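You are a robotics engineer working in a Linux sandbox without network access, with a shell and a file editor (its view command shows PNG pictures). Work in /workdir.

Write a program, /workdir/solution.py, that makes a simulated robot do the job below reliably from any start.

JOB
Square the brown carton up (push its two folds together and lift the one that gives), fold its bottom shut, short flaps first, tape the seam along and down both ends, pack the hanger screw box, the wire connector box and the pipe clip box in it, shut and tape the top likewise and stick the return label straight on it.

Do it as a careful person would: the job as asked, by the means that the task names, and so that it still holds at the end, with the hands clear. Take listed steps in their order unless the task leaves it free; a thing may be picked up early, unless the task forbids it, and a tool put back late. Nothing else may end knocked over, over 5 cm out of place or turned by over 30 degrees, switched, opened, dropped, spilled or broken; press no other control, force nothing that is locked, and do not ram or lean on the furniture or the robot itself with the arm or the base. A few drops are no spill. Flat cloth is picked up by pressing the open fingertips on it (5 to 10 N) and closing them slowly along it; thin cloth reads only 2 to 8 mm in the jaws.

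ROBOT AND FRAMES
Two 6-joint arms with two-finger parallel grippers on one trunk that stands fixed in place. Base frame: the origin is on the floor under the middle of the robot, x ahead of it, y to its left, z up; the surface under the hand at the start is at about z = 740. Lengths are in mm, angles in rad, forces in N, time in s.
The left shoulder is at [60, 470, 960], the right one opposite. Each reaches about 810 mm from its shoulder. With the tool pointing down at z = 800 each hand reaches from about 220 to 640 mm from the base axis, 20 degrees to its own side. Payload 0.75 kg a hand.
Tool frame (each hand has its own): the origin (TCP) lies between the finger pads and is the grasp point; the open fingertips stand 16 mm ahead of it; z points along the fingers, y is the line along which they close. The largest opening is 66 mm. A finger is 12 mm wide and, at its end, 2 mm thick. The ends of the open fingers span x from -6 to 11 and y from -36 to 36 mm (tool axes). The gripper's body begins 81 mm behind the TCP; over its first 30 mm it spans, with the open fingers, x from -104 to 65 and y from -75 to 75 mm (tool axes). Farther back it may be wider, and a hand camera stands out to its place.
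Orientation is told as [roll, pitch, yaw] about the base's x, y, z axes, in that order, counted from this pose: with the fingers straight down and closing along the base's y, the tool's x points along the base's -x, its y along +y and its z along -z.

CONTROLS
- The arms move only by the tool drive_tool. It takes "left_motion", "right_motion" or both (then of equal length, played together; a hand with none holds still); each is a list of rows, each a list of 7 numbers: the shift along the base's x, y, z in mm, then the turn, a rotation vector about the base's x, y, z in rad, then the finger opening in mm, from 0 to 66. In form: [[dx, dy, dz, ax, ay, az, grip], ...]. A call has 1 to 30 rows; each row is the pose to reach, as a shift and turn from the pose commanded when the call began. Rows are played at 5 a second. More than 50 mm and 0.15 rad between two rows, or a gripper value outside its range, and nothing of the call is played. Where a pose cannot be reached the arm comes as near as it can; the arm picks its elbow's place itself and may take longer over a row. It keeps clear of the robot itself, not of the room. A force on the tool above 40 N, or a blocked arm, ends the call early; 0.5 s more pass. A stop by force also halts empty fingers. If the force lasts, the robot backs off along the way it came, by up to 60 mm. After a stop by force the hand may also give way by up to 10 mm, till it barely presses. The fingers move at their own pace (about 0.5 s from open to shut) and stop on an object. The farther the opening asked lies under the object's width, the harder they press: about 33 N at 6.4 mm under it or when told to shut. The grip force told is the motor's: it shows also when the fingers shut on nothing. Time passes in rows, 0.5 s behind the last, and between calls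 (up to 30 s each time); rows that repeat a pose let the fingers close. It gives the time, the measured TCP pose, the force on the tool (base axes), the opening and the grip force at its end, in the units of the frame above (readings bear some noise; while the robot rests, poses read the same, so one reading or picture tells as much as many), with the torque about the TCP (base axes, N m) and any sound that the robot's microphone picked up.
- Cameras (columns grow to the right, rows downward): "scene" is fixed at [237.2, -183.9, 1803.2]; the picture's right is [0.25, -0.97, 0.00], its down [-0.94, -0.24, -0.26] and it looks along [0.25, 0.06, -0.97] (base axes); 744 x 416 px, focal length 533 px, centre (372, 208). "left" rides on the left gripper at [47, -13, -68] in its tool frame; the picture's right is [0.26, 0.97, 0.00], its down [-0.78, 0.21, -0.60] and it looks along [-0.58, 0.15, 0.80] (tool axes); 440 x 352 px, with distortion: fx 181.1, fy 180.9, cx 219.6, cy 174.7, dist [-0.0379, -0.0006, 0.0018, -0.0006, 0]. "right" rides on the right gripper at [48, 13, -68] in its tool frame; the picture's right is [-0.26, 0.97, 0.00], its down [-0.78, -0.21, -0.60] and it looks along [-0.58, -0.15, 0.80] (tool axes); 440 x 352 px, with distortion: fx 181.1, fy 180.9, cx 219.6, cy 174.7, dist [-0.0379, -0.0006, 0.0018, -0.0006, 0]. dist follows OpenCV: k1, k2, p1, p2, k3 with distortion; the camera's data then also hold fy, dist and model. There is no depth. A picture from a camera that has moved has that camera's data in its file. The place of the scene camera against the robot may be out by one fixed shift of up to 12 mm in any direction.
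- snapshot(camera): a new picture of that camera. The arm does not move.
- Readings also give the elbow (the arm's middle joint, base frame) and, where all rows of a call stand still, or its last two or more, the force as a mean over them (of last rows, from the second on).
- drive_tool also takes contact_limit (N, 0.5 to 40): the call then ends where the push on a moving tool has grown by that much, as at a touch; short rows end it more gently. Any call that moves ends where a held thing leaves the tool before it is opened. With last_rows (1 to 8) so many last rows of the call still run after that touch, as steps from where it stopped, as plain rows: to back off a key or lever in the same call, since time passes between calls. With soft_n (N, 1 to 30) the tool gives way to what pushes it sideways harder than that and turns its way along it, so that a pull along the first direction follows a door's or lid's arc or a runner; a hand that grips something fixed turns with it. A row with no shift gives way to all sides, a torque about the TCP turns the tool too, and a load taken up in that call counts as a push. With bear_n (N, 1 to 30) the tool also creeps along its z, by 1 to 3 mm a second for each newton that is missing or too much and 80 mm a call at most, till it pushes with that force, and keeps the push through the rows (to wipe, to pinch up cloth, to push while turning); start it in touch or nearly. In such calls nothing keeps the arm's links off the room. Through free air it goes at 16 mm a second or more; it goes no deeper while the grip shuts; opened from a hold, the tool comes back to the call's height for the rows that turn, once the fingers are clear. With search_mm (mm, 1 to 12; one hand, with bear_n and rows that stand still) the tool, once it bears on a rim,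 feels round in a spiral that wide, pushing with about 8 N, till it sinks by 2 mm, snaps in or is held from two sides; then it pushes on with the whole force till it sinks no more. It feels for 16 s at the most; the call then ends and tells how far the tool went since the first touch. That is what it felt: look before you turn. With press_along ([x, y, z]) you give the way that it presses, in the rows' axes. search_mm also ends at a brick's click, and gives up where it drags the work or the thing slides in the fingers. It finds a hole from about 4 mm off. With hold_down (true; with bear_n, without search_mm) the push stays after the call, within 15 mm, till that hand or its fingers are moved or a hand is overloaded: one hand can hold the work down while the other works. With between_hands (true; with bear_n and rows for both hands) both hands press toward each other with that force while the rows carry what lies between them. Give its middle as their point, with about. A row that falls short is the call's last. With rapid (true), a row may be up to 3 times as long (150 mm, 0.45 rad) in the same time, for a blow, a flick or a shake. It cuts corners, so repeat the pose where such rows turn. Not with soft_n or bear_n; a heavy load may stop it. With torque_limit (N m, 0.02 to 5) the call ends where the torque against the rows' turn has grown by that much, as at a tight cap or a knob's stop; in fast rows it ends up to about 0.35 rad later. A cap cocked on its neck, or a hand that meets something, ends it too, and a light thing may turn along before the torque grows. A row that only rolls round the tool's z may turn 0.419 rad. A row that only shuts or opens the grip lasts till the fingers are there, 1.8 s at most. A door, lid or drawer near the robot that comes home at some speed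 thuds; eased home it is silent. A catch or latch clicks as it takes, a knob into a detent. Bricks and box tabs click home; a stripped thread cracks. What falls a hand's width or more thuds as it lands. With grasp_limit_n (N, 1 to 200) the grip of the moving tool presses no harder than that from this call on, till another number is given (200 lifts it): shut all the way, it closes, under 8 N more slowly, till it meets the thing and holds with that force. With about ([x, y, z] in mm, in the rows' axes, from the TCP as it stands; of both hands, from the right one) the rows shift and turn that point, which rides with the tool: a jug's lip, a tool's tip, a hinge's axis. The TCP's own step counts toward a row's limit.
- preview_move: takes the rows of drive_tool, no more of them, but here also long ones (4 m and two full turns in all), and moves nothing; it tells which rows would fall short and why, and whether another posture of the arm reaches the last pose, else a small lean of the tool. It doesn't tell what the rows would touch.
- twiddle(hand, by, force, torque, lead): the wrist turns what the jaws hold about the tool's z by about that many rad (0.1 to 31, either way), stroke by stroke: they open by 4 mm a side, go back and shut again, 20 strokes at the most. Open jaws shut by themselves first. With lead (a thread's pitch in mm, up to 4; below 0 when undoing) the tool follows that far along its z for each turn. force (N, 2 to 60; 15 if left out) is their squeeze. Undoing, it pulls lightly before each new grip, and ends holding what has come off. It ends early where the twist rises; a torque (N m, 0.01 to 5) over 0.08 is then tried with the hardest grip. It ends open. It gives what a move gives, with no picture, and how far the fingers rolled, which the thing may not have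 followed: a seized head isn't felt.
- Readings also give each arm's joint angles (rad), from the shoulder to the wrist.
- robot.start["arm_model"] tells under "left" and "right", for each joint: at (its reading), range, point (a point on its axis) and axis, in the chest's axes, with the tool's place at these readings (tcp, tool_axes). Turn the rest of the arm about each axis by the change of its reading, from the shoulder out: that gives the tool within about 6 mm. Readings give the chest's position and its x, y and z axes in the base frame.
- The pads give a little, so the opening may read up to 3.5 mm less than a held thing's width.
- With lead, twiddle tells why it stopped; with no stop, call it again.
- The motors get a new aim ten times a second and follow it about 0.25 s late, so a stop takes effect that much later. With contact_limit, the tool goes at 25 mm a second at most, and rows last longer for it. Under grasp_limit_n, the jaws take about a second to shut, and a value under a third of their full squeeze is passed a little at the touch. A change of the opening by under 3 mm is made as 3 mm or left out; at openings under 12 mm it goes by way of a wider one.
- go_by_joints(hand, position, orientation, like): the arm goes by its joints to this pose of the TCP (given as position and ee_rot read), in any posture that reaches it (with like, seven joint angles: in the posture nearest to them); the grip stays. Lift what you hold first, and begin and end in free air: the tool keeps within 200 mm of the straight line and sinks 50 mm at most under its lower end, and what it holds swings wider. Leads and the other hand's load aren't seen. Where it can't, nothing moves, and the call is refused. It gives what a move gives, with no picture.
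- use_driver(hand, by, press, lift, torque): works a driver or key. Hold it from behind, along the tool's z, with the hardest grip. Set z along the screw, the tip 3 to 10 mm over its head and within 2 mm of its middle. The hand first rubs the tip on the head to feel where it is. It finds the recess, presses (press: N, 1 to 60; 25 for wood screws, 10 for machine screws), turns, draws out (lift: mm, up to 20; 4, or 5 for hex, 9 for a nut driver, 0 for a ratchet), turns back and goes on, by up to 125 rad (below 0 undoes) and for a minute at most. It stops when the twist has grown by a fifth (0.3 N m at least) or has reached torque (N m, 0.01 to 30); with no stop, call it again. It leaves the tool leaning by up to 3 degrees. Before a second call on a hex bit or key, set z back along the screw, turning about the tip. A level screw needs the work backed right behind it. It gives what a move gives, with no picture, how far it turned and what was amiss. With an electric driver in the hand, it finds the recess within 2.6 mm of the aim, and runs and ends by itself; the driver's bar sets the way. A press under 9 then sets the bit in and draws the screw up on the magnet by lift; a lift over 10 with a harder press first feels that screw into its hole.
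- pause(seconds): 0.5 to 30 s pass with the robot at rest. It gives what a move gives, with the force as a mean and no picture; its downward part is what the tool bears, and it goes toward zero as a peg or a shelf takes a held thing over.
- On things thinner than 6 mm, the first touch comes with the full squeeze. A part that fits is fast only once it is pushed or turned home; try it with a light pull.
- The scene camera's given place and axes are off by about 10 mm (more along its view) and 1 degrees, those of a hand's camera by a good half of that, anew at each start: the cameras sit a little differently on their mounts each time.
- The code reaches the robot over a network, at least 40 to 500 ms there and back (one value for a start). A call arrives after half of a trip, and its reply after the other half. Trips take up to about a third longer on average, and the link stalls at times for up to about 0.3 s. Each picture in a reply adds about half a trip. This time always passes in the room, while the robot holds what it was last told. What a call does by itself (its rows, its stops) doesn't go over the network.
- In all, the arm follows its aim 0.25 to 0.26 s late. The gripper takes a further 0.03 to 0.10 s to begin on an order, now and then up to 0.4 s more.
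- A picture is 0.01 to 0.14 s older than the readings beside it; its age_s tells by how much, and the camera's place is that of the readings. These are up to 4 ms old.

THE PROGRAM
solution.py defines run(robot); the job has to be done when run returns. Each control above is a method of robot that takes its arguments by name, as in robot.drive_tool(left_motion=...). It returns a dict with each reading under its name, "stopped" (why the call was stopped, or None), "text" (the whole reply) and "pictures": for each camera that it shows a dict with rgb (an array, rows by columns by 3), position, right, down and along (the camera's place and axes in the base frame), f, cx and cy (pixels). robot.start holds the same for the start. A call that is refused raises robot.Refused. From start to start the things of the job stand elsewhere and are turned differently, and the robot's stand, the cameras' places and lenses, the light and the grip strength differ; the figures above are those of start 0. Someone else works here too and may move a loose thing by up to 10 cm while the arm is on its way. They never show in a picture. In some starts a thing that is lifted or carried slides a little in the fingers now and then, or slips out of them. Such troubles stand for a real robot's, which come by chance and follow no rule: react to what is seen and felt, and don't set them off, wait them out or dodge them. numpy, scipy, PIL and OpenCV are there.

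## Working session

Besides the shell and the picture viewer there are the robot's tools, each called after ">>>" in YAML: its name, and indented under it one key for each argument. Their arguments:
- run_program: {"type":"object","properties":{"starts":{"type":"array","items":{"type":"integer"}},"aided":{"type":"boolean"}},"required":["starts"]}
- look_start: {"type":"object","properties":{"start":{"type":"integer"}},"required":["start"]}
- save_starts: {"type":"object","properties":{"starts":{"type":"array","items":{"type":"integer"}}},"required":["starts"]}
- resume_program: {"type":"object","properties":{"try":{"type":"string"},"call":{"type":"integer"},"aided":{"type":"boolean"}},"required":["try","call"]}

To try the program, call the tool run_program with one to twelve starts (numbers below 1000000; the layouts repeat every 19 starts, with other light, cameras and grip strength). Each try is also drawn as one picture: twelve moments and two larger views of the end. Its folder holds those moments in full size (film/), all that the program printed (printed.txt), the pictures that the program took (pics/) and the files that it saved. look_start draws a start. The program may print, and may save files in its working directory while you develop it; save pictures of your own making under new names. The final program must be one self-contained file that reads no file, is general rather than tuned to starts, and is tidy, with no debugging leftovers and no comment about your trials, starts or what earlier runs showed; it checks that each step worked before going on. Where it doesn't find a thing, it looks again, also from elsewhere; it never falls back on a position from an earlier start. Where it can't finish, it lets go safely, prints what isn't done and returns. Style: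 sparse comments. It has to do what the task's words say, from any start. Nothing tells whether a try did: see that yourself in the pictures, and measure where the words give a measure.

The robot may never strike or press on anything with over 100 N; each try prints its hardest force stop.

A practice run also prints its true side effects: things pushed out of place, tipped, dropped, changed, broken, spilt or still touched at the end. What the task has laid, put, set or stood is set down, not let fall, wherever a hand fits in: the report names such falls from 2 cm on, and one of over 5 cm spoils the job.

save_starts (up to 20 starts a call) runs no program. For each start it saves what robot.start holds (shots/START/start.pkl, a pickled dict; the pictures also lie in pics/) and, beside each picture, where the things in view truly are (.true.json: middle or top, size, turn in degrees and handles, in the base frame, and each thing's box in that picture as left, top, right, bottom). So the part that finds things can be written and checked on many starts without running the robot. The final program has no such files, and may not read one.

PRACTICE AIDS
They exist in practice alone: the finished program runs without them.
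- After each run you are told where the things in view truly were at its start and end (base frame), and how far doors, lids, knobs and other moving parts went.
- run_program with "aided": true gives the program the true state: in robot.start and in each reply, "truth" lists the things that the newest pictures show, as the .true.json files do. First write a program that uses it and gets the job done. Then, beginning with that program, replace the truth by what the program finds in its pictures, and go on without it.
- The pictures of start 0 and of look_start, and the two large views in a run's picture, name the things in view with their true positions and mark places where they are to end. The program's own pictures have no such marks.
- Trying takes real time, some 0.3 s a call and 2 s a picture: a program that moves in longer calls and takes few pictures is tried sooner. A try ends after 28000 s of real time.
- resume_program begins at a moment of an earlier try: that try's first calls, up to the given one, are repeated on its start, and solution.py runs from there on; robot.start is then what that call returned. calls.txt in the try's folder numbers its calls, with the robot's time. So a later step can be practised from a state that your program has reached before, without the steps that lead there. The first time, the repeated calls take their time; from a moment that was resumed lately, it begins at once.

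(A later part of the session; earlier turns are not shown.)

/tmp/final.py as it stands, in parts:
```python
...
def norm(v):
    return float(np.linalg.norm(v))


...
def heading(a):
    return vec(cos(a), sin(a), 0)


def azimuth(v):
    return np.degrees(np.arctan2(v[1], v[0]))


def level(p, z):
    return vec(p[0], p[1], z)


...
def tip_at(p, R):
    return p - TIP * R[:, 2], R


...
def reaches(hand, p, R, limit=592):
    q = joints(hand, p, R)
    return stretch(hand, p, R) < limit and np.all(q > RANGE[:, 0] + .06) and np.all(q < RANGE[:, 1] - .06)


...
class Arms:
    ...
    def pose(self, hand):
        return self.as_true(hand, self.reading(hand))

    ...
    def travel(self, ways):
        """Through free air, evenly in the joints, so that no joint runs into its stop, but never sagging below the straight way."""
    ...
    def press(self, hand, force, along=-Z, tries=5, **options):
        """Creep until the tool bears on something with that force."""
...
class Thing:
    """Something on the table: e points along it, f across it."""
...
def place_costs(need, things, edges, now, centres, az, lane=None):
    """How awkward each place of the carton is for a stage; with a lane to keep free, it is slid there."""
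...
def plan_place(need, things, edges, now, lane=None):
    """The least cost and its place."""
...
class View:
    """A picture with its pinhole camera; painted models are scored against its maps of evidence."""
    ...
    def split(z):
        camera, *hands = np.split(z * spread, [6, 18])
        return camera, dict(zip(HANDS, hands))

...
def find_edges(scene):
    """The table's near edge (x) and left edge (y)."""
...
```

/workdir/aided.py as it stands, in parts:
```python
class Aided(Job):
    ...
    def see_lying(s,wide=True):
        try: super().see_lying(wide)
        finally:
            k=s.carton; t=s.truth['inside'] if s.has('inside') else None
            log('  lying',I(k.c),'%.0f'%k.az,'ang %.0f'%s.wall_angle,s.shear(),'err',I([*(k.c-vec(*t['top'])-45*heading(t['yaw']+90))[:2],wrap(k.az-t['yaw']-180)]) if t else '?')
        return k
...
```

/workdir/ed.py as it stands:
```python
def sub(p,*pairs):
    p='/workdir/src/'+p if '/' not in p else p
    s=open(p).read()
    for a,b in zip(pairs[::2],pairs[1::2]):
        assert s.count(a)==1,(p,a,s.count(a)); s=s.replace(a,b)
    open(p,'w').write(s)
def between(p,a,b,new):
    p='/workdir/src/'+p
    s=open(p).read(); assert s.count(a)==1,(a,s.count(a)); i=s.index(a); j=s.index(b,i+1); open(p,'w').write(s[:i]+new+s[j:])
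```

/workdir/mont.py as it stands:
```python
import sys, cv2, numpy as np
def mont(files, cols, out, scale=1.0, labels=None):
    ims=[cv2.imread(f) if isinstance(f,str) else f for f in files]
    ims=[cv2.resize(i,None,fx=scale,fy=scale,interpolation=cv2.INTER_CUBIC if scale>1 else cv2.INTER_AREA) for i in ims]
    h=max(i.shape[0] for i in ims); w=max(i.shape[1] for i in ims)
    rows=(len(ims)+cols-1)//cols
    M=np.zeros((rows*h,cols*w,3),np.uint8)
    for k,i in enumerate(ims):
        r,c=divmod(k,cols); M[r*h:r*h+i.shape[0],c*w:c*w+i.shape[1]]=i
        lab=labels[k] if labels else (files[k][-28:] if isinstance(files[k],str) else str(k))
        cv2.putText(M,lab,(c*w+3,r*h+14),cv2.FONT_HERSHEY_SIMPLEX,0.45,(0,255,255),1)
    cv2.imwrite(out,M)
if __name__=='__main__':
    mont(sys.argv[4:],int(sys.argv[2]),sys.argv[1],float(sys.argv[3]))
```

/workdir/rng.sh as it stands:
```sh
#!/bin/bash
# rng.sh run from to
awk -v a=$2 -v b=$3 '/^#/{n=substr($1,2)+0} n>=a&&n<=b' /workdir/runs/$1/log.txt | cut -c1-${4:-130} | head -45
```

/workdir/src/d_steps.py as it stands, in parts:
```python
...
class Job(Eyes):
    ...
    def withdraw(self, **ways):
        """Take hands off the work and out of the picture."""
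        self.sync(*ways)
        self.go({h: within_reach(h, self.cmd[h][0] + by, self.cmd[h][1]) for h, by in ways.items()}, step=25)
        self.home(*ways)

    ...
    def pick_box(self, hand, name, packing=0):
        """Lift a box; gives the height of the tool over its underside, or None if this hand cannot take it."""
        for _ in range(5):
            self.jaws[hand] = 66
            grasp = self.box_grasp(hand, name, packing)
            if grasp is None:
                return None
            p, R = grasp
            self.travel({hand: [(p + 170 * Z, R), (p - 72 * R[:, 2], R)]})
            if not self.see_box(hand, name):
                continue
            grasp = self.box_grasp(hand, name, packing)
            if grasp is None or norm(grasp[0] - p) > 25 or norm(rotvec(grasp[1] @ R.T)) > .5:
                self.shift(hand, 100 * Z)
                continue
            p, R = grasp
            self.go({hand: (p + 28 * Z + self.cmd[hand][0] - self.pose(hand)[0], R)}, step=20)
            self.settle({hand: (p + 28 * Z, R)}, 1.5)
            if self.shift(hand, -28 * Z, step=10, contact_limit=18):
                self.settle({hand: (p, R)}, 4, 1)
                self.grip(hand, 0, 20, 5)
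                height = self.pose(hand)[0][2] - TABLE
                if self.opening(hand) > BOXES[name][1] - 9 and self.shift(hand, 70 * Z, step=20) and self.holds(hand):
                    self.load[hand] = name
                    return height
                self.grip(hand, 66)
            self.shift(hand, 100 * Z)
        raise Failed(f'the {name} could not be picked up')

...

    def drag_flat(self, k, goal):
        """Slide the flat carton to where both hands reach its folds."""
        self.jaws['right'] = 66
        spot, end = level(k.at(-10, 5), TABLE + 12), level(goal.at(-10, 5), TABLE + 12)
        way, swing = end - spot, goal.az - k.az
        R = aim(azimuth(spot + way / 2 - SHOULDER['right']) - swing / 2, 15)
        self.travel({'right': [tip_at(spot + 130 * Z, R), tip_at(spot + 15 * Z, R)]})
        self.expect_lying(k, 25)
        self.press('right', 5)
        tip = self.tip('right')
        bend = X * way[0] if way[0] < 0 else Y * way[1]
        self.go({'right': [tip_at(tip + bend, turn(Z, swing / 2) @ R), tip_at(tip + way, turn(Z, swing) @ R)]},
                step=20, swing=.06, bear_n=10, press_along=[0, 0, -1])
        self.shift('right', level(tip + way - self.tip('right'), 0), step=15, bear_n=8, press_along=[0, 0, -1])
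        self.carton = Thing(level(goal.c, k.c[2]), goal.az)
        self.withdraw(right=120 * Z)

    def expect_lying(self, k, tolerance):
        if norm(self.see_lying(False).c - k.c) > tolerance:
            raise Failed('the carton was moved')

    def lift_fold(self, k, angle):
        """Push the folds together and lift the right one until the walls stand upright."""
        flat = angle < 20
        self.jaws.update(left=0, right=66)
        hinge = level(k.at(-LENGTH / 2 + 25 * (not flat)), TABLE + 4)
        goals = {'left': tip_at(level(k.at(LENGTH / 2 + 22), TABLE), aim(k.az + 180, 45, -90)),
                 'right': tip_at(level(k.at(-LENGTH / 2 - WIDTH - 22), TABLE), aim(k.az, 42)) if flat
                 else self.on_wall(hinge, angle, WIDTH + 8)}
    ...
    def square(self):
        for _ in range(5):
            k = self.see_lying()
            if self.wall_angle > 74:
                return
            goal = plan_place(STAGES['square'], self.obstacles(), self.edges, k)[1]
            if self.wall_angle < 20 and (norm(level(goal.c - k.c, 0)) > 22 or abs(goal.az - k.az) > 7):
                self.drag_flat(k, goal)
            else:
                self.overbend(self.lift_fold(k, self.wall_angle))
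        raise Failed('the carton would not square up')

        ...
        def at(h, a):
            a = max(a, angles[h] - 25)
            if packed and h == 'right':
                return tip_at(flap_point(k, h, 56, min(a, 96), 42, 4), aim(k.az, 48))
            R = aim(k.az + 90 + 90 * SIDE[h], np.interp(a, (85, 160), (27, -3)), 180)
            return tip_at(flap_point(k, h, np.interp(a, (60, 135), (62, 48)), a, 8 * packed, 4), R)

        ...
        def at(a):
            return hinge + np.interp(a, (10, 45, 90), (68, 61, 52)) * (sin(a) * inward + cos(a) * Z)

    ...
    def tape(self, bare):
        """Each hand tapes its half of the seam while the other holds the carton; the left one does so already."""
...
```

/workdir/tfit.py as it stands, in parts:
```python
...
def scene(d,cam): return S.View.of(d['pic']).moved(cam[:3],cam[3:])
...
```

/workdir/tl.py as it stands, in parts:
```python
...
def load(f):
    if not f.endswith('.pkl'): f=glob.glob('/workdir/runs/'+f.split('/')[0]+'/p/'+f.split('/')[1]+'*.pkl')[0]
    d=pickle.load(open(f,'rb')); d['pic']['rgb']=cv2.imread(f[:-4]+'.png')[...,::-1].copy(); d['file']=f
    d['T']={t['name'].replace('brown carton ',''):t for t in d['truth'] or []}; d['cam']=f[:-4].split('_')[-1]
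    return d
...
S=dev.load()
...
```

```bash
cd /workdir && cat > tsq.py <<'E'
from tl import *
S.log=lambda *a:0
for s in range(19):
    st=pickle.load(open(f'shots/{s}/start.pkl','rb')); v=S.View.of(st['pictures']['scene'])
    tj=json.load(open(glob.glob(f'shots/{s}/**/*scene*.true.json',recursive=True)[0])); tj=tj if isinstance(tj,list) else tj.get('things',tj); T={t['name']:t for t in tj}
    t=T['brown carton inside']; az=t['yaw']+180; k=S.Thing(S.level(S.vec(*t['top'])+45*S.heading(t['yaw']+90),744),az)
    l=T['return label']; lab=S.Thing(l['centre'],l['yaw']+90); feeder=S.Thing(S.level(lab.at(14),740),lab.az,S.FEEDER)
    edges=S.find_edges(v); things=[feeder]
    c,p=S.plan_place(S.STAGES['square'],things,edges,k)
    centres=np.array([(x,y,0.) for x in np.arange(330,560,5) for y in np.arange(-380,120,10)])
    txt=''
    for d in 0,-5,5:
        cc=S.place_costs(S.STAGES['square'],things,edges,k,centres,az+d); txt+=f' | {d:+d}: {cc.min():.0f} {centres[cc.argmin()][:2].astype(int)}'
    print(s,np.array(edges,int),k.c[:2].astype(int),round(az),'free',round(c),p.c[:2].astype(int),p.az,txt)
E
python3 tsq.py
```

```text
0 [302 152] [ 513 -283] 90 free 64 [ 395 -290] 95  | +0: 71 [ 380 -280] | -5: 108 [ 375 -240] | +5: 64 [ 395 -290]
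1 [366 440] [ 456 -156] 75 free 36 [ 440 -240] 95  | +0: 2671 [ 410 -220] | -5: 7539 [ 410 -210] | +5: 1337 [ 420 -240]
2 [234 152] [ 446 -211] 85 free 32 [ 375 -230] 95  | +0: 45 [ 370 -270] | -5: 175 [ 375 -250] | +5: 35 [ 380 -270]
3 [392 330] [ 560 -323] 96 free 1498 [ 445 -300] 105  | +0: 1792 [ 420 -290] | -5: 1963 [ 405 -270] | +5: 1596 [ 430 -290]
4 [270 206] [ 452 -374] 87 free 54 [ 375 -300] 95  | +0: 86 [ 355 -290] | -5: 260 [ 360 -270] | +5: 55 [ 365 -300]
5 [318 498] [ 520 -165] 90 free 54 [ 435 -230] 95  | +0: 56 [ 415 -210] | -5: 83 [ 390 -200] | +5: 54 [ 435 -230]
6 [194 308] [ 380 -302] 98 free 1065 [ 345 -340] 100  | +0: 1061 [ 340 -340] | -5: 1202 [ 330 -350] | +5: 1469 [ 355 -340]
7 [224 250] [ 490 -387] 108 free 407 [ 355 -330] 100  | +0: 2347 [ 375 -340] | -5: 855 [ 365 -340] | +5: 5179 [ 390 -340]
8 [418 372] [ 449 -309] 101 free 6271 [ 425 -310] 110  | +0: 6511 [ 435 -350] | -5: 6825 [ 425 -350] | +5: 6473 [ 415 -320]
9 [290 152] [ 460 -228] 94 free 38 [ 375 -240] 95  | +0: 38 [ 370 -240] | -5: 39 [ 385 -280] | +5: 45 [ 395 -250]
10 [286 334] [ 555 -251] 85 free 133 [ 400 -280] 100  | +0: 235 [ 355 -290] | -5: 650 [ 370 -270] | +5: 166 [ 355 -250]
11 [344 432] [ 451 -205] 97 free 2 [ 430 -210] 90  | +0: 16 [ 445 -210] | -5: 2 [ 435 -210] | +5: 43 [ 450 -210]
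12 [304 206] [ 536 -283] 77 free 162 [ 395 -310] 105  | +0: 6384 [350 -20] | -5: 13868 [355  20] | +5: 962 [ 355 -280]
13 [398 390] [ 450 -238] 95 free 583 [ 455 -270] 100  | +0: 757 [ 440 -260] | -5: 1029 [ 425 -250] | +5: 583 [ 455 -270]
14 [276 392] [ 449 -261] 76 free 117 [ 360 -320] 100  | +0: 9451 [ 355 -330] | -5: 19477 [ 355 -320] | +5: 3769 [ 330 -310]
15 [274 152] [ 418 -253] 114 free 4 [ 385 -250] 90  | +0: 668 [ 435 -190] | -5: 109 [ 425 -250] | +5: 4054 [ 435 -180]
16 [216 216] [ 420 -265] 90 free 130 [ 360 -330] 100  | +0: 397 [ 335 -300] | -5: 2171 [ 335 -340] | +5: 148 [ 350 -320]
17 [284 152] [ 511 -265] 99 free 112 [ 355 -290] 95  | +0: 112 [ 365 -280] | -5: 118 [ 355 -300] | +5: 130 [ 390 -310]
18 [318 156] [ 520 -165] 90 free 54 [ 435 -230] 95  | +0: 56 [ 415 -210] | -5: 83 [ 390 -200] | +5: 54 [ 435 -230]
```

```bash
cd /workdir; for s in 1 4 5 6 13 16 17; do echo "--- $s" $(grep '  lying' runs/107_start$s/log.txt | awk '{print $2,$3}' | uniq | head -9 | tr '\n' ' '); done; ./rng.sh 107_start14 60 76 100; python3 - <<'E'
from tl import *
for s,rg in (14,(59,90)),(1,(74,100)):
  for f in sorted(glob.glob(f'runs/107_start{s}/p/*scene.pkl')):
    n=int(f.split('/')[-1][:4])
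    if rg[0]<=n<=rg[1]:
        d=pickle.load(open(f,'rb')); print(s,n,d['who'][-3:],d['pose']['right'][0],round(S.azimuth(-d['pose']['right'][1][:,0])))
E
sed -n 1,3p runs/107_start14/calls.txt | cut -c1-300
```

```text
--- 1 (453,-154,744) 75 (453,-159,744) 76 (375,-29,744) 92 (382,-50,744) 94
--- 4 (456,-377,744) 88 (377,-247,744) 82 (376,-246,744) 82 (350,-248,744) 86 (351,-250,744) 85 (382,-333,744) 95
--- 5 (515,-166,744) 90 (515,-168,744) 90 (375,-92,744) 98 (376,-93,744) 99 (381,-85,744) 96 (388,-114,744) 97
--- 6 (380,-305,744) 97 (381,-305,744) 97 (325,46,744) 94 (325,50,744) 94 (321,56,744) 96 (321,57,744) 96 (321,59,744) 95 (320,59,744) 96 (320,59,744) 95
--- 13 (447,-242,744) 95 (447,-240,744) 95 (366,-164,744) 94 (367,-161,744) 94 (374,-216,744) 93
--- 16 (427,-262,744) 91 (427,-263,744) 92 (333,-197,744) 94 (334,-197,744) 94 (346,-283,744) 93
--- 17 (518,-263,744) 99 (518,-262,744) 98 (353,-178,744) 96 (353,-179,744) 96 (362,-264,744) 94
#61 R(437,-278,790) lag(-4,21,-6) F(2,1,3) g66
  lying (440,-266,744) 75 ang 2 [2.0] err (-10,-4,-1)
#63 R(438,-279,770) lag(2,0,13) F(-2,-2,12) g66 bear5
#64 R(438,-279,770) lag(3,-1,0) F(-2,-1,10) g66 bear5
#65 R(335,-176,770) lag(-7,3,-0) F(-6,-11,14) g66 bear10
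#66 R(332,-171,770) lag(-2,4,0) F(-4,-9,10) g66 bear8
#67 R(322,-171,876) lag(14,-3,14) F(0,0,-7) g66
#68 R(287,-461,1081) lag(11,-27,8) F(0,-0,-5) g66
  lying (356,-153,744) 73 ang 0 [2.0] err (-7,-4,-1)
#71 R(350,-167,782) lag(-8,25,4) F(2,2,3) g66
  lying (355,-154,744) 73 ang 0 [2.0] err (-7,-5,-1)
#73 R(351,-168,769) lag(3,2,13) F(-1,1,7) g66 bear5
#74 R(351,-168,769) lag(4,1,-0) F(-0,-0,10) g66 bear5
#75 R(336,-178,769) lag(-2,-1,-1) F(0,-2,11) g66 bear10
#76 R(336,-178,769) lag(-8,8,0) F(1,-5,11) g66 bear8
14 60 ['square', 'see_lying', 'view'] [ 289.2 -472.  1091.3] 0
14 62 ['expect_lying', 'see_lying', 'view'] [ 437.2 -277.9  790.3] 22
14 70 ['square', 'see_lying', 'view'] [ 278.7 -462.7 1084.3] 1
14 72 ['expect_lying', 'see_lying', 'view'] [ 350.1 -167.4  782.4] 31
14 80 ['square', 'see_lying', 'view'] [ 277.8 -463.1 1085.7] 1
14 82 ['expect_lying', 'see_lying', 'view'] [ 344.8 -166.7  783. ] 31
14 90 ['square', 'see_lying', 'view'] [ 278.9 -463.  1083.8] 1
1 75 ['square', 'see_lying', 'view'] [ 290.  -468.4 1091.3] 0
1 77 ['expect_lying', 'see_lying', 'view'] [ 450.5 -167.3  785.5] 36
1 85 ['square', 'see_lying', 'view'] [ 285.9 -467.1 1081.8] -1
1 89 ['expect_lying', 'see_lying', 'view'] [ 385.9 -351.6  765.3] 92
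1 3.5 s drive_tool
2 3.6 s snapshot
3 3.7 s snapshot
```

```bash
cd /workdir && cat > /tmp/e3.py <<'E'
import sys; sys.path.insert(0,'/workdir')
from ed import *
between('d_steps.py','    def drag_flat(','    def expect_lying(','''    def drag_flat(self, k, goal):
        """Slide the flat carton to where both hands reach its folds; it takes two hands to turn it."""
        swing, spots = goal.az - k.az, {'left': 95, 'right': -175}

        def on(h, k, t):
            az = azimuth((k.at(spots[h]) if t is None else middle[h]) - SHOULDER[h])
            return tip_at(level(k.at(spots[h], 5), TABLE + 12), aim(az + (t or 0) * swing, 35 if h == 'left' else 12))

        if abs(swing) < 5 or not all(reaches(h, *on(h, place, None), 585) for h in spots for place in (k, goal)):
            swing, spots, goal = 0, {'right': -10}, Thing(goal.c, k.az)
        middle = {h: (k.at(e) + goal.at(e)) / 2 for h, e in spots.items()}
        self.jaws.update(dict.fromkeys(spots, 66))
        first = {h: on(h, k, -.5) for h in spots}
        self.travel({h: [(p + 130 * Z, R), (p + 15 * Z, R)] for h, (p, R) in first.items()})
        self.expect_lying(k, 25)
        for h in spots:
            self.press(h, 5)
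        way, off = level(goal.c - k.c, 0), {h: self.pose(h)[0] - first[h][0] for h in spots}
        bend = Thing(k.c + (X * way[0] if way[0] < 0 else Y * way[1]), k.az + swing / 2)
        ways = {h: [(p + off[h], R) for p, R in (on(h, bend, 0), on(h, goal, .5))] for h in spots}
        self.go(ways, step=20, swing=.06, bear_n=10, press_along=[0, 0, -1])
        self.go({h: (self.cmd[h][0] + level(ways[h][-1][0] - self.pose(h)[0], 0), self.cmd[h][1]) for h in spots},
                step=15, bear_n=8, press_along=[0, 0, -1])
        self.carton = Thing(level(goal.c, k.c[2]), goal.az)
        log('DRAG', list(spots), I(goal.c), goal.az)
        self.withdraw(**dict.fromkeys(spots, 120 * Z))

''')
sub('d_steps.py',"""        for _ in range(5):
            k = self.see_lying()
""","""        for attempt in range(7):
            k = self.see_lying()
""","if self.wall_angle < 20 and (norm(level(goal.c - k.c, 0)) > 22 or abs(goal.az - k.az) > 7):","if attempt < 4 and self.wall_angle < 20 and (norm(level(goal.c - k.c, 0)) > 22 or abs(goal.az - k.az) > 7):")
E
python3 /tmp/e3.py; echo 8; grep -n 'edges' runs/107_start8/log.txt | cut -c1-170; grep '!!' runs/107_start8/log.txt | head -4 | cut -c1-150;  echo 6; grep 'edges' runs/107_start6/log.txt | cut -c1-170; grep '!!' runs/107_start6/log.txt | cut -c1-130; echo 4;  grep '!!' runs/107_start4/log.txt | cut -c1-130
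```

```text
8
23:  edges (326,354) carton (448,-307,744) 102 label (526,-4,815) -6 gun (532,-717,740) 24 ['(374,171)', '(441,20)', '(385,-127)']
100:  edges (326,354) carton (448,-307,744) 102 label (529,-5,815) -7 gun (533,-716,740) 25 ['(498,315)', '(441,20)', '(385,-126)']
153:  edges (326,354) carton (447,-307,744) 102 label (528,-6,815) -6 gun (533,-716,740) 24 ['(499,315)', '(441,20)', '(385,-126)']
206:  edges (326,354) carton (448,-308,744) 102 label (528,-6,815) -5 gun (533,-716,740) 25 ['(498,315)', '(441,20)', '(386,-126)']
259:  edges (326,354) carton (448,-307,744) 102 label (529,-7,815) -6 gun (533,-716,740) 24 ['(499,315)', '(441,20)', '(385,-126)']
312:  edges (326,354) carton (448,-307,744) 102 label (531,-8,815) -5 gun (533,-716,740) 25 ['(499,315)', '(441,20)', '(385,-126)']
#47 L(434,19,816) lag(10,-2,-19) F(5,-7,4) g65 !!stopped in row 3 (left hand): the force on the tool passed its limit a
#49 L(435,17,815) lag(11,3,-25) F(8,-8,-2) g62 !!stopped in row 1 (left hand): the force on the tool passed its limit a
#50 L(434,14,814) lag(1,3,-27) F(-2,-0,2) g65 cont18 !!stopped in row 3 (left hand): the force on the tool changed by as much
#55 L(439,17,826) lag(-2,4,-50) F(-1,-2,5) g65 !!stopped in row 1 (left hand): the force on the tool passed its limit a
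6
  edges (184,306) carton (380,-307,744) 97 label (528,-131,815) 26 gun (443,-677,740) 14 ['(246,-111)', '(348,-63)', '(418,111)']
  edges (184,306) carton (380,-305,744) 97 label (528,-131,815) 26 gun (442,-677,740) 14 ['(495,135)', '(621,197)', '(536,267)']
#64 L(284,-87,854) lag(257,200,53) F(-11,21,-4) g54 !!stopped in row 5 (left hand): the force on the tool passed its limit a
#65 L(271,-81,851) lag(-1,27,133) F(2,-4,-2) g54 !!stopped in row 4 (left hand): the force on the tool passed its limit a
#69 L(325,-43,873) lag(195,170,36) F(-13,21,-7) g54 !!stopped in row 6 (left hand): the force on the tool passed its limit a
#70 L(314,-37,857) lag(-9,33,146) F(6,-10,-1) g54 !!stopped in row 3 (left hand): the force on the tool passed its limit a
#74 L(310,-27,855) lag(196,164,55) F(4,-7,-2) g54 !!stopped in row 3 (left hand): the force on the tool passed its limit a
#75 L(304,-16,846) lag(-10,21,139) F(-12,20,-3) g54 !!stopped in row 3 (left hand): the force on the tool passed its limit a
#103 L(543,127,799) lag(8,-5,33) F(-4,4,-2) g54 !!stopped in row 1 (left hand): the force on the tool passed its limit a
#1029 L(521,140,803) lag(31,122,106) F(7,-5,-2) g54 !!stopped in row 3 (left hand): the force on the tool passed its limit a
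#1030 L(513,146,800) lag(-6,4,132) F(8,-4,-1) g54 !!stopped in row 4 (left hand): the force on the tool passed its limit a
#1034 L(502,160,816) lag(50,103,92) F(6,-2,-1) g54 !!stopped in row 4 (left hand): the force on the tool passed its limit a
#1035 L(492,165,821) lag(-7,7,125) F(6,-4,-2) g54 !!stopped in row 4 (left hand): the force on the tool passed its limit a
#1039 L(482,173,853) lag(72,93,53) F(6,-5,-0) g54 !!stopped in row 5 (left hand): the force on the tool passed its limit a
#1069 L(270,186,829) lag(64,0,-1) F(4,2,12) g60 R(388,-76,827) lag(-7,-18,0) F(-3,-1,1) g60 bear8 !!stopped in row 2 (left hand): 
4
#65 L(636,194,794) lag(2,-2,-9) F(8,-5,-3) g51 !!stopped in row 1 (left hand): the force on the tool passed its limit a
#169 L(396,-192,851) lag(-21,139,109) F(1,-1,0) g60 R(393,-467,908) lag(-6,134,52) F(-5,2,4) g59 bear10 !!stopped in row 5 (left h
#170 L(400,-192,862) lag(-25,138,98) F(-3,4,0) g60 R(395,-463,933) lag(-8,130,27) F(-4,2,4) g59 bear10 !!stopped in row 6 (left ha
#171 L(401,-190,866) lag(-26,137,93) F(-1,2,-1) g60 R(395,-461,940) lag(-7,129,21) F(-4,2,2) g60 bear10 !!stopped in row 5 (left h
#333 R(484,-796,967) lag(-80,-1,-142) F(2,-1,1) g0 !!stopped in row 7 (right hand): the held thing left the tool; the comma
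```

```bash
cd /workdir && ./rng.sh 107_start6 58 68 100; ./rng.sh 107_start6 1000 1030 100; echo 4; ./rng.sh 107_start4 165 175 130; ls runs/107_start6/p | sed 's/.png//' | grep -v pkl | awk -F_ '($1>50&&$1<80)||($1>1005&&$1<1050)' | tr '\n' ' '
```

```text
#58 L(245,-112,818) lag(2,-3,-2) F(-8,21,1) g66
#59 L(249,-112,806) lag(-1,-2,-7) F(2,-4,4) g66
#60 L(246,-112,803) lag(-1,-2,-7) F(2,-4,4) g66
#61 L(245,-110,772) lag(0,-4,-4) F(-2,6,4) g66 cont18
#62 L(245,-110,772) lag(-0,-3,-4) F(-1,1,4) g54
#63 L(240,-98,790) lag(3,-16,48) F(7,-22,-19) g54
#64 L(284,-87,854) lag(257,200,53) F(-11,21,-4) g54 !!stopped in row 5 (left hand): the force on the
Trouble: an arm was stopped on its way.

#65 L(271,-81,851) lag(-1,27,133) F(2,-4,-2) g54 !!stopped in row 4 (left hand): the force on the to
#66 R(291,-469,1091) lag(-0,-0,-0) F(1,0,-0) g66
#67 R(291,-469,1091) lag(-1,-1,-1) F(2,0,1) g66
#1001 L(287,469,1085) lag(8,-8,5) F(-6,0,-6) g66
   share 0.25 [159.8 301.3  90.2]
#1002 R(298,-134,1032) lag(2,14,9) F(-6,-9,-4) g66
#1004 R(294,-470,1087) lag(-3,-11,3) F(8,-0,5) g66
   share 0.14 [ 695.2 -283.    79.4]
#1005 L(297,92,1034) lag(6,14,8) F(-7,10,-6) g66
#1007 L(294,468,1085) lag(-7,-14,2) F(7,-0,4) g66
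   share 0.22 [263.9 332.1 135. ]
#1008 L(299,311,1034) lag(-2,7,6) F(-4,3,-1) g66
#1010 L(291,469,1086) lag(2,-7,4) F(1,-0,-4) g66
   share 0.15 [225.5 355.7  99.9]
#1011 R(415,-134,1032) lag(-0,17,11) F(-8,-9,-5) g66
#1013 R(293,-472,1087) lag(-0,-11,-1) F(7,-0,4) g66
   share 0.24 [ 581.5 -107.   122.5]
#1014 L(415,95,1034) lag(7,13,5) F(-10,11,-5) g66
#1016 L(292,472,1087) lag(-6,-20,4) F(7,-1,5) g66
   share 0.24 [380.  327.8 143.1]
#1017 L(414,310,1032) lag(2,11,6) F(-8,5,-4) g66
#1019 L(296,469,1086) lag(-4,-10,5) F(8,-1,4) g66
   share 0.60 [535.7 131.3   0.6]
#1020 L(536,134,842) lag(5,14,8) F(4,-2,3) g66
   share 0.64 [535.5 131.2   0.3]
#1022 L(537,133,800) lag(-1,-5,6) F(2,-1,4) g66
#1023 L(531,132,788) lag(2,-6,20) F(18,-12,-2) g66
#1024 L(531,133,794) lag(7,-7,28) F(9,-5,-6) g66
#1025 L(537,128,791) lag(1,-3,3) F(3,-1,4) g66 cont18
#1026 L(533,131,771) lag(3,-3,7) F(-10,6,3) g66
#1027 L(533,131,771) lag(3,-3,7) F(-11,7,4) g54
#1028 L(521,139,789) lag(15,-11,58) F(21,-15,-19) g54
#1029 L(521,140,803) lag(31,122,106) F(7,-5,-2) g54 !!stopped in row 3 (left hand): the force on the
Trouble: an arm was stopped on its way.

#1030 L(513,146,800) lag(-6,4,132) F(8,-4,-1) g54 !!stopped in row 4 (left hand): the force on the t
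4
#165 L(371,-178,849) lag(1,-3,12) F(-8,13,6) g60 R(393,-477,840) lag(4,0,7) F(4,-3,-4) g59
#166 L(384,-191,847) lag(-13,10,13) F(-11,25,9) g59 R(393,-474,840) lag(3,-3,7) F(8,-15,-8) g59 bear10
#167 L(387,-191,847) lag(-16,10,13) F(-12,28,10) g59 R(394,-475,840) lag(3,-2,7) F(8,-17,-8) g59 bear10
span 251.7 [array([118.6,  16.4,   0.4]), array([-132.5,    1. ,   -7.3])]
#168 L(391,-192,848) lag(-21,5,24) F(-2,13,-3) g60 R(395,-474,865) lag(-2,7,7) F(6,-18,-7) g59 bear10
#169 L(396,-192,851) lag(-21,139,109) F(1,-1,0) g60 R(393,-467,908) lag(-6,134,52) F(-5,2,4) g59 bear10 !!stopped in row 5 (left h
#170 L(400,-192,862) lag(-25,138,98) F(-3,4,0) g60 R(395,-463,933) lag(-8,130,27) F(-4,2,4) g59 bear10 !!stopped in row 6 (left ha
#171 L(401,-190,866) lag(-26,137,93) F(-1,2,-1) g60 R(395,-461,940) lag(-7,129,21) F(-4,2,2) g60 bear10 !!stopped in row 5 (left h
#172 L(426,81,906) lag(-15,-1,-15) F(-8,16,6) g60 R(422,-205,891) lag(-9,5,2) F(-5,-12,7) g59 bear10
#173 L(426,83,884) lag(-18,-1,-20) F(-7,14,10) g61 R(421,-202,867) lag(-13,4,-3) F(-5,-11,11) g60 bear8
  standing (388,-59,875) 89 moved (-2,1) err (-2,3,1) l0/0 r0/0 f0/1 b0/1 [89.7]
#175 L(424,83,883) lag(-16,-1,-20) F(6,3,2) g60 R(419,-202,864) lag(-11,4,-0) F(-2,-6,8) g59 bear3
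0057_left 1006_left 1009_left 1012_right 1015_left 1018_left 1021_left 
```

```bash
cd /workdir && for s in 1 2 3 4 5 6 7 8 13 14 16 17; do echo "s$s: $(grep -E '^#[0-9]+ L\(' runs/107_start$s/log.txt | awk '{g=$NF; if (g==pg && pg!="" && ppg=="g66" && g~/g(49|5[0-5])$/) printf "%s %s %s %s | ", $2,$3,$4,g; ppg=pg; pg=g}' | cut -c1-260)"; done; ./rng.sh 107_start6 68 84 80 | grep L
```

```text
s1: L(485,127,818) lag(2,-5,17) F(1,0,-7) g49 | L(332,98,822) lag(2,-7,15) F(0,-1,-11) g54 | 
s2: 
s3: 
s4: L(460,-38,811) lag(4,-9,30) F(2,-2,-7) g51 | 
s5: L(504,98,815) lag(6,-8,22) F(1,-1,-8) g49 | L(488,249,826) lag(9,-3,22) F(0,-0,-9) g51 | L(569,324,818) lag(8,-4,26) F(1,-1,-8) g49 | L(451,397,828) lag(9,-5,19) F(1,0,-12) g54 | 
s6: L(343,-57,814) lag(4,-8,23) F(1,-2,-8) g50 | L(594,203,816) lag(6,-7,32) F(1,-0,-8) g50 | L(521,139,789) lag(15,-11,58) F(21,-15,-19) g54 | 
s7: L(465,56,819) lag(8,-4,19) F(2,-2,-8) g51 | L(311,-28,812) lag(4,-9,26) F(2,-4,-11) g54 | 
s8: 
s13: L(500,334,827) lag(7,-7,20) F(-1,-1,-7) g51 | L(386,366,831) lag(8,-8,14) F(-0,-0,-12) g54 | 
s14: L(365,-27,816) lag(5,-5,23) F(2,-3,-7) g49 | 
s16: L(272,-2,818) lag(2,-8,15) F(-1,-0,-7) g49 | L(438,317,831) lag(7,-4,16) F(-1,0,-9) g51 | L(493,213,822) lag(8,-5,23) F(0,-1,-7) g49 | L(562,317,816) lag(11,-4,31) F(1,-1,-12) g54 | 
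s17: L(490,119,821) lag(6,-7,18) F(2,-1,-7) g50 | L(490,321,827) lag(8,-4,19) F(-1,0,-8) g50 | L(411,324,828) lag(7,-5,14) F(-1,0,-8) g49 | L(587,246,812) lag(10,-6,36) F(2,-2,-12) g54 | 
#69 L(325,-43,873) lag(195,170,36) F(-13,21,-7) g54 !!stopped in row 6 (left han
#70 L(314,-37,857) lag(-9,33,146) F(6,-10,-1) g54 !!stopped in row 3 (left hand)
#74 L(310,-27,855) lag(196,164,55) F(4,-7,-2) g54 !!stopped in row 3 (left hand)
#75 L(304,-16,846) lag(-10,21,139) F(-12,20,-3) g54 !!stopped in row 3 (left han
#79 L(495,147,890) lag(-4,-2,21) F(28,-18,-4) g54
#80 L(505,135,898) lag(82,-51,-104) F(-7,5,-3) g54 {'left hand out of reach, app
#81 L(499,137,856) lag(6,-1,20) F(20,-13,-7) g54
#82 L(504,136,795) lag(1,-1,-3) F(3,-2,0) g54
#83 L(504,136,793) lag(2,-0,-2) F(-2,0,2) g66
#84 L(493,143,884) lag(1,1,17) F(1,-1,-6) g66
```

View /workdir/runs/107_start6/film.png

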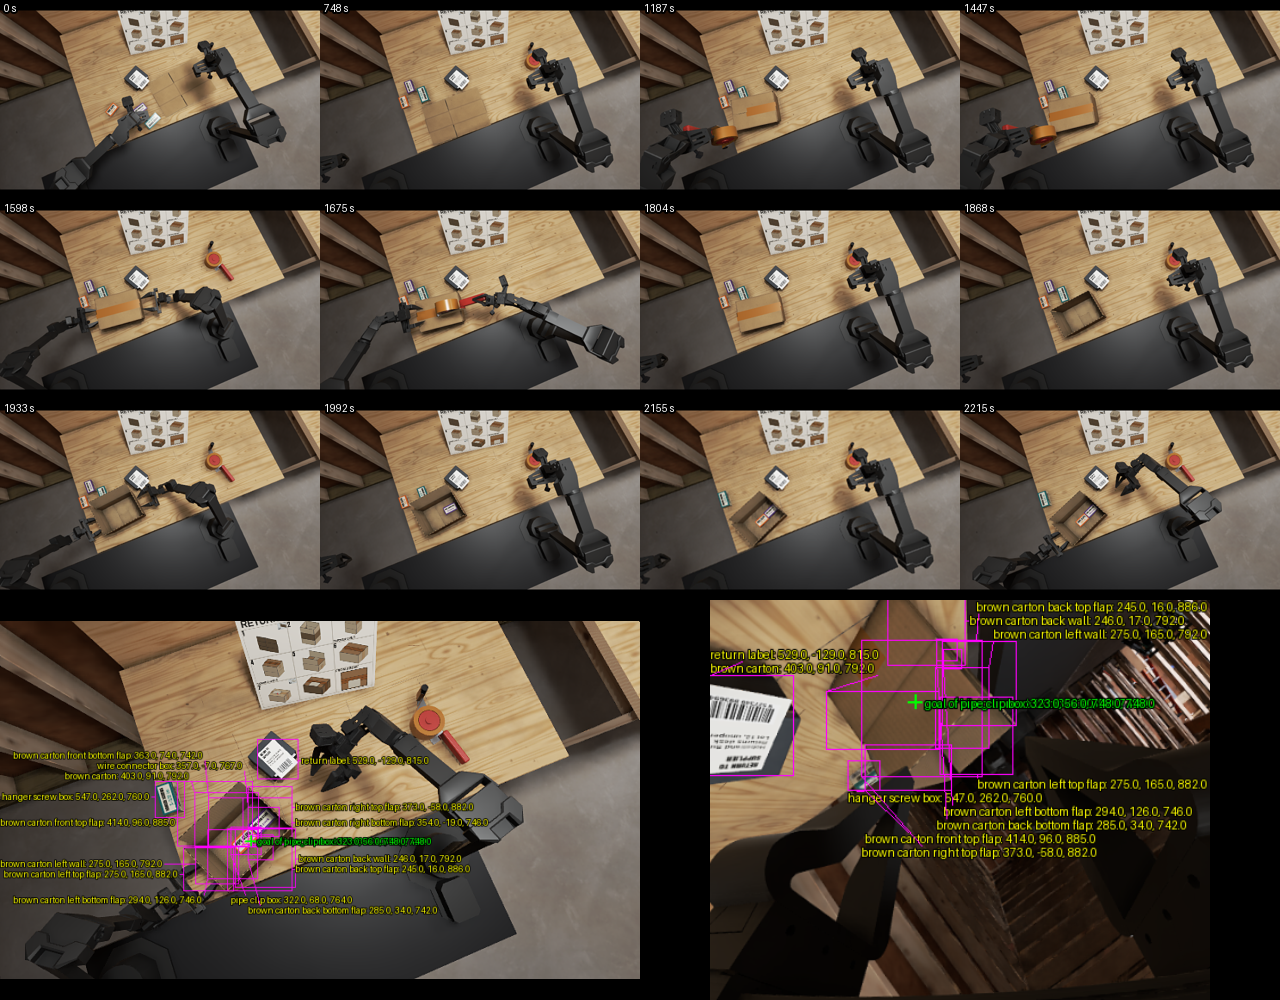

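```bash
cd /workdir && cat > tape.sh <<'E'
#!/bin/bash
# tape.sh RUN: compact record of all tapings
grep -E '^== (strip|check|[28] )|^   \(\(|^   tape|Trouble|^off' /workdir/runs/$1/log.txt | python3 -c "
import sys,re
for l in sys.stdin:
    m=re.match(r'\s+\(\((.*?)\), \[(.*)\]\) est \((.*?)\)',l)
    if m:
        a=m[1].replace(' ','').split(','); s=('r'*m[2].count('rip'))+('S' if 'snap' in m[2] else '')
        print(f'{a[0]},{a[1]}{s}' + ('('+m[3]+')' if '$2' else ''),end=' ')
    elif l.startswith('=='): print('\n'+re.sub(' pics.*','',l[3:]).strip()[-18:],end=': ')
    elif l.startswith('off'): print('['+' '.join('%.0f'%float(x) for x in re.findall(r'-?[\d.]+',l))+']',end=' ')
    else: print('\n  '+' '.join(l.split()),end=' ')
print()"
E
chmod +x tape.sh; ./tape.sh 107_start13 | tail -32 | cut -c1-260
```

```text
  tape 1 [18 16 15 13 10 7 6 4 5 8 12 16 0 0 0 0] 
  tape 1 [47 47 47 47 47 47 46 44 43 39 34 29 17 14 13 12] 
  tape -1 [18 19 20 22 23 25 25 26 26 26 26 26 0 0 0 0] 
  tape -1 [63 63 63 63 64 64 64 64 65 64 64 64 1 1 1 1] 
strip1 @call 649: -12,150 -12,100 [-7 -0 19 129 -46 231] -12,60 -12,50 -12,40 -12,30 -12,20r -12,-1r 20,-1r 52,-1r 84,-1r 114,-1r 152,-1r 135,-1 126,-1 117,-1 108,-1 105,-31 87,-1rS 245,140S 
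check @call 688: 
  tape 1 [17 16 14 12 10 7 5 5 6 9 13 17 0 0 0 0] 
  tape 1 [48 48 48 48 47 47 46 45 43 39 35 30 17 15 13 11] 
  tape -1 [17 18 20 21 23 24 25 25 26 26 26 26 0 0 0 0] 
  tape -1 [63 63 63 64 64 64 65 64 65 64 65 65 1 1 1 1] 
  Trouble: some of the seam is bare. 
  tape 1 [18 16 14 11 9 7 5 5 6 8 13 17 0 0 0 0] 
  tape 1 [46 46 46 47 47 47 46 44 42 38 34 29 16 14 13 12] 
  tape -1 [18 19 20 22 23 24 25 26 25 26 27 25 0 0 0 0] 
  tape -1 [63 63 63 62 62 62 63 63 64 64 64 64 2 1 1 1] 
strip1 @call 723: -12,150 -12,100 [-7 1 17 135 -45 228] -12,60 -12,50 -12,40 -12,30 -12,20r -12,-1r 20,-1r 52,-1r 84,-1r 114,-1r 152,-1r 135,-1 126,-1 117,-1 108,-1 105,-31 87,-1rS 245,140S 
check @call 762: 
  tape 1 [12 10 7 4 4 7 9 13 17 20 24 26 0 0 0 0] 
  tape 1 [42 41 41 41 40 39 38 37 34 31 27 23 18 14 13 11] 
  tape -1 [12 14 16 18 20 22 24 24 25 25 26 26 0 0 0 0] 
  tape -1 [63 63 63 63 63 63 64 63 64 65 64 65 1 1 1 1] 
  Trouble: some of the seam is bare. 
  tape 1 [19 18 17 15 13 10 8 5 4 5 9 13 0 0 0 0] 
  tape 1 [49 49 49 49 50 49 48 46 44 40 35 30 16 14 12 11] 
  tape -1 [19 21 22 23 24 25 26 26 26 26 27 26 0 0 0 0] 
  tape -1 [64 64 64 64 63 64 64 65 65 64 65 65 1 1 1 1] 
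strip1 @call 815: -12,150 -12,100 [-7 1 19 116 -37 235] -12,60 -12,50 -12,40 -12,30r -12,9r 20,9r 52,9r 84,9r 114,9r 152,9 135,9 126,9 117,9r 108,9 105,-21 87,9rS 245,140 
check @call 853: 
  tape 1 [19 17 17 15 13 10 8 6 5 5 8 12 0 0 0 0] 
  tape 1 [50 50 50 50 50 49 48 46 43 40 35 29 15 14 12 11] 
  tape -1 [19 20 21 23 24 25 26 26 27 26 26 26 0 0 0 0] 
  tape -1 [64 64 64 64 64 64 64 64 65 65 66 65 46 43 43 43] 
```

```bash
cd /workdir && for s in 13 17 5 6 16; do echo "=== $s"; ./tape.sh 107_start$s | grep -v '^  tape' | grep strip | sed 's/-12,150 -12,100 //; s/-12,//g' | cut -c1-170; ./tape.sh 107_start$s | grep '^  tape' | awk 'NR%2==0' | awk '{s=""; for(i=3;i<=18;i++){v=$i; gsub(/[][]/,"",v); s=s (v+0<9?".":"#")}; printf "%s:%s ", $2, s} END{print ""}'; done; ./tape.sh 107_start13 1 | grep 'strip1 @call \(649\|815\)' | cut -c1-700
```

```text
=== 13
strip1 @call 227: [-7 4 18 128 -42 232] 60 50r 29 20,29r 52,29r 84,29r 114,29r 152,29 135,29 126,29r 117,29 108,29 105,-1r 87,29S 245,140 
strip2 @call 265: 100 [-5 10 28 101 30 173] 60 50r 29r 20,29r 52,29r 84,29r 114,29r 152,29r 135,29 126,29r 117,29 114,-1 96,29S 245,140 
strip1 @call 516: [-6 2 18 120 -44 235] 60 50 40 30 20r -1r 20,-1r 52,-1r 84,-1r 114,-1r 152,-1 135,-1 126,-1 117,-1 108,-1 105,-31 87,-1rS 245,140S 
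strip2 @call 557: [-4 9 21 94 31 183] 60r 39r 20,39r 52,39r 84,39r 114,39 152,33r 135,33 126,33r 117,33 114,3rrS 96,33rS 245,140 
strip1 @call 649: [-7 -0 19 129 -46 231] 60 50 40 30 20r -1r 20,-1r 52,-1r 84,-1r 114,-1r 152,-1r 135,-1 126,-1 117,-1 108,-1 105,-31 87,-1rS 245,140S 
strip1 @call 723: [-7 1 17 135 -45 228] 60 50 40 30 20r -1r 20,-1r 52,-1r 84,-1r 114,-1r 152,-1r 135,-1 126,-1 117,-1 108,-1 105,-31 87,-1rS 245,140S 
strip1 @call 815: [-7 1 19 116 -37 235] 60 50 40 30r 9r 20,9r 52,9r 84,9r 114,9r 152,9 135,9 126,9 117,9r 108,9 105,-21 87,9rS 245,140 
1:###############. -1:################ 1:################ -1:############.... 1:################ -1:############.... 1:################ -1:############.... 1:################ -1:############.... 1:################ -1:############.... 1:################ -1:############.... 1:################ -1:################ 
=== 17
strip1 @call 225: [-5 4 18 116 -29 227] 60 50r 29r 20,29r 52,29r 84,29r 114,29r 152,29 135,29 126,29 117,29r 108,29 105,-1 87,29S 245,140 
strip2 @call 263: [-10 1 25 82 27 201] 60 50r 29 20,29r 52,29r 84,29r 114,29r 152,29 135,29 126,29r 117,29r 108,29 99,29 96,-1 78,29S 245,140 
strip1 @call 514: [-7 2 20 126 -26 220] 60 50 40r 19r 20,19r 52,19r 84,19r 114,19r 152,19rr 135,19 126,19 117,19 108,19 105,-11 87,19rS 245,140 
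strip2 @call 553: [-8 1 19 78 30 199] 60r 39 20,39r 52,39r 84,39 114,33r 152,33 135,33r 126,33 117,33 114,3rrS 96,33rrS 245,140 
strip1 @call 664: [-6 2 17 118 -23 224] 60 50r 29r 20,29r 52,29r 84,29r 114,29r 152,29r 135,29 126,29 117,29 108,29rS 99,29 96,-1r 78,29S 245,140 
1:################ -1:###############. 1:################ -1:#############... 1:################ -1:#############... 1:################ -1:#############... 
=== 5
strip1 @call 217: [-7 2 19 125 -46 234] 60 50 40 30r 9 20,9r 52,9r 84,9r 114,9r 152,9 135,9 126,9 117,9r 108,9 99,9 96,-21 78,9S 245,140 
strip2 @call 258: [-4 5 33 88 34 179] 60 50 40r 19 20,19r 52,19r 84,19r 114,19r 152,19r 135,19 126,19r 117,19 114,-11r 96,19S 245,140 
strip1 @call 528: [-8 2 20 128 -31 222] 60 50 40r 19 20,19r 52,19r 84,19r 114,19r 152,19r 135,19 126,19 117,19 108,19 105,-11 87,19rS 245,140S 
strip2 @call 567: 100 [-4 17 26 90 33 179] 60 50 40r 19 20,19r 52,19r 84,19r 114,19r 152,19r 135,19 126,19r 117,19 114,-11rrS 96,19S 245,140 
strip1 @call 681: [-7 2 20 125 -32 224] 60 50 40r 19 20,19r 52,19r 84,19 114,13r 152,13 135,13 126,13 117,13rS 108,13 105,-17 87,13rS 245,140 
1:################ -1:################ 1:################ -1:############...# 1:################ -1:############.... 1:################ -1:############...# 
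=== 6
strip1 @call 522: 100 100 [-7 2 27 93 -35 232] 60 50 40 30r 9r 20,9r 52,9r 84,9r 114,9r 152,9 135,9 126,9rS 117,9 108,9 99,9 96,-21 78,9 245,140S 
strip2 @call 566: [4 12 24 80 34 192] 60 50 40r 19 20,19r 52,19r 84,19r 114,19r 152,19r 135,19 126,19 117,19r 114,-11 96,19S 245,140 
strip1 @call 660: [-3 3 13 91 -39 245] 60 50 40r 19 20,19r 52,19r 84,19r 114,19 152,13r 135,13 126,13 117,13 108,13 99,13 96,-17 78,13S 245,140 
strip2 @call 700: [-4 12 28 73 32 195] 60 50 40r 19 20,19r 52,19r 84,19r 114,19r 152,19r 135,19 126,19 117,19r 114,-11 96,19S 245,140 
strip1 @call 812: [-4 0 15 84 -37 240] 60 50 40r 19 20,19r 52,19r 84,19r 114,19r 152,19r 135,19 126,19 117,19r 108,19 99,19 96,-11 78,19S 245,140 
1:############.... -1:############...# 1:############...# -1:############...# 1:############.... -1:############...# 1:############.### -1:############...# 1:############.... -1:################ 1:################ -1:################ 
=== 16
strip1 @call 235: 100 [-6 3 15 111 -37 234] 60 50 40r 19 20,19r 52,19r 84,19r 114,19r 152,19 135,19 126,19 117,19r 108,19 99,19 96,-11 78,19S 245,140 
strip2 @call 278: [-5 6 21 89 33 180] 60 50 40r 19 20,19r 52,19r 84,19r 114,19r 152,19r 135,19 126,19r 117,19 108,19 99,19 96,-11 78,19 245,140S 
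strip1 @call 549: 100 [-8 -1 18 103 -32 234] 60 50 40r 19 20,19r 52,19r 84,19r 114,19r 152,19r 135,19 126,19 117,19r 108,19rS 105,-11r 87,19rS 245,140 
strip2 @call 591: [-7 7 22 97 33 176] 60 50 40r 19 20,19r 52,19r 84,19r 114,19r 152,19rr 135,19 126,19r 117,19 108,19 99,19 96,-11rS 78,19S 245,140 
1:################ -1:################ 1:################ -1:################ 
strip1 @call 649: -12,150(-5,0,131) -12,100(-13,-0,103) [-7 -0 19 129 -46 231] -12,60(-12,-2,62) -12,50(-12,-2,52) -12,40(-14,-0,46) -12,30(-17,0,45) -12,20r(-20,1,41) -12,-1r(-22,4,27) 20,-1r(8,-2,19) 52,-1r(40,-2,20) 84,-1r(74,1,20) 114,-1r(103,-2,21) 152,-1r(145,-4,6) 135,-1(130,-1,6) 126,-1(127,9,6) 117,-1(126,13,3) 108,-1(126,15,-3) 105,-31(125,14,-30) 87,-1rS(122,-3,1) 245,140S(243,-30,145) 
strip1 @call 815: -12,150(-5,-1,131) -12,100(-13,1,102) [-7 1 19 116 -37 235] -12,60(-13,-3,62) -12,50(-14,-2,54) -12,40(-17,0,54) -12,30r(-20,2,51) -12,9r(-21,2,35) 20,9r(9,-1,28) 52,9r(42,-1,28) 84,9r(75,1,29) 114,9r(104,-3,29) 152,9(145,-3,17) 135,9(131,-0,17) 126,9(125,5,17) 117,9r(125,11,14) 108,9(124,14,10) 105,-21(124,13,-18) 87,9rS(118,-9,6) 245,140(243,-26,146) 
```

```bash
cd /workdir && for s in 1 4; do echo "== $s"; grep -n '^== \(tape\|strip\|pass\)\|Trouble' runs/107_start$s/log.txt | sed 's/ pics.*//' | cut -c1-70 | head -9| tr '\n' '|'; ./tape.sh 107_start$s | grep strip | cut -c1-200 | head -2; done; n=$(grep -n 'gun slipped' runs/107_start1/log.txt | head -1 | cut -d: -f1); sed -n "$((n-12)),$((n+2))p" runs/107_start1/log.txt | cut -c1-130;  n=$(grep -n 'does not hold' runs/107_start4/log.txt | head -1 | cut -d: -f1); sed -n "$((n-2)),$((n+22))p" runs/107_start4/log.txt | cut -c1-100
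```

```text
== 1
217:== tape @call 215|224:Trouble: the tape gun slipped from the fingers.|251:Trouble: a long flap stands up.|279:Trouble: a long flap stands up.|309:== tape @call 297|324:== strip1 @call 312|366:== pass1 @call 333|384:== strip2 @call 352|411:Trouble: the tape does not take.|strip1 @call 312: -12,150 -12,100 [-7 2 20 120 -47 226] -12,60 -12,50 -12,40 -12,30r -12,9 20,9r 52,9r 84,9r 114,9 152,3r 135,3 126,3 117,3r 108,3 105,-27 87,3 245,140S 
strip2 @call 352: -12,150 -12,100 [-10 -0 24 77 36 200] -12,60 -12,50 -12,40 -12,30 -12,20 -12,10 
== 4
252:== tape @call 252|265:== strip1 @call 265|305:== pass1 @call 285|323:== strip2 @call 304|325:Trouble: the tape does not hold the flaps.|363:Trouble: the tape gun is not to be seen.|385:Trouble: a long flap stands up.|407:Trouble: a long flap stands up.|430:Trouble: a long flap stands up.|strip1 @call 265: -12,150 -12,100 [-10 -4 15 98 -32 239] -12,60 -12,50 -12,40r -12,19r 20,19r 52,19r 84,19r 114,19r 152,19r 135,19 126,19 117,19 108,19 105,-11 87,19S 245,140 
strip2 @call 304: 
#210 L(395,27,944) lag(9,0,13) F(-13,8,5) g66
#211 L(397,26,943) lag(7,1,14) F(-5,4,13) g66 bear10
#212 R(443,-109,1005) lag(8,-1,40) F(0,1,-6) g36
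#213 R(283,-469,1071) lag(6,-1,19) F(8,-1,4) g36
  standing (406,-53,875) 92 moved (10,-1) err (-2,1,0) l90/93 r99/94 f*91/90 b*90/90 [88.2]
== tape @call 215 pics 35 clock 394 real 670 cpu 39
#216 R(446,-573,895) lag(6,-4,4) F(-10,3,1) g56
   share 0.62 [ 458.1 -576.8    1.7]
#218 R(450,-576,816) lag(1,-1,2) F(2,-0,4) g56
#219 R(452,-577,784) lag(-0,-1,-0) F(2,-0,4) g56
#220 R(451,-576,782) lag(1,-1,2) F(1,0,4) g22
#221 R(515,-576,968) lag(-17,1,134) F(8,-2,3) g0 !!stopped in row 12 (right hand): the held thing left the tool; the comm
Trouble: the tape gun slipped from the fingers.

#222 L(403,50,988) lag(-5,-10,33) F(0,-1,-6) g66 R(515,-576,1015) lag(0,-0,11) F(-1,0,-7) g0
== strip2 @call 304 pics 49 clock 569 real 957 cpu 47
  standing (399,-32,875) 91 moved (-3,23) err (1,-1,1) l90/94 r91/94 f*91/90 b*52/90 [88.8]
Trouble: the tape does not hold the flaps.

#306 L(279,267,1265) lag(-18,23,37) F(-4,4,-16) g22 {'left hand out of reach, approached as far as t
#307 R(289,-470,1098) lag(-0,0,0) F(2,0,1) g66
#308 R(290,-470,1092) lag(-0,0,-2) F(4,0,4) g66
#310 L(270,-91,1206) lag(4,3,12) F(0,-0,1) g22 R(270,-277,1285) lag(0,-3,3) F(-4,-1,-8) g66
#311 L(271,-95,1182) lag(0,-3,4) F(1,-0,0) g22
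#312 L(271,-95,1180) lag(-1,-3,8) F(-2,1,-2) g22
#313 L(272,-95,1178) lag(-1,-2,9) F(-1,1,-3) g22
   held share 0.43 [ 73.8 -39.7  -0.2   3. ]
#317 R(273,-132,1280) lag(1,-2,4) F(-7,-8,-13) g66
#318 R(275,-127,1273) lag(-4,-3,8) F(7,7,12) g66
#319 R(272,-128,1274) lag(-5,-5,11) F(9,9,15) g66
#320 R(272,-110,1237) lag(-4,-4,12) F(9,10,10) g66
#321 R(271,-109,1237) lag(-4,-5,11) F(5,7,5) g22
#322 L(271,-95,1177) lag(-1,-2,10) F(0,1,-1) g66
#323 L(271,42,1194) lag(-1,-0,1) F(6,-8,3) g66
#324 L(292,473,1095) lag(-2,-9,-10) F(8,0,4) g66
== back @call 325 pics 53 clock 608 real 1019 cpu 49
#326 R(272,-110,1236) lag(-4,-4,12) F(5,5,4) g22
#327 R(272,-110,1236) lag(-4,-4,12) F(2,3,-0) g22
   held share 0.54 [35.2 15.1  0.8  5.2]
#330 R(533,-797,1084) lag(1,3,15) F(0,0,-0) g22
```

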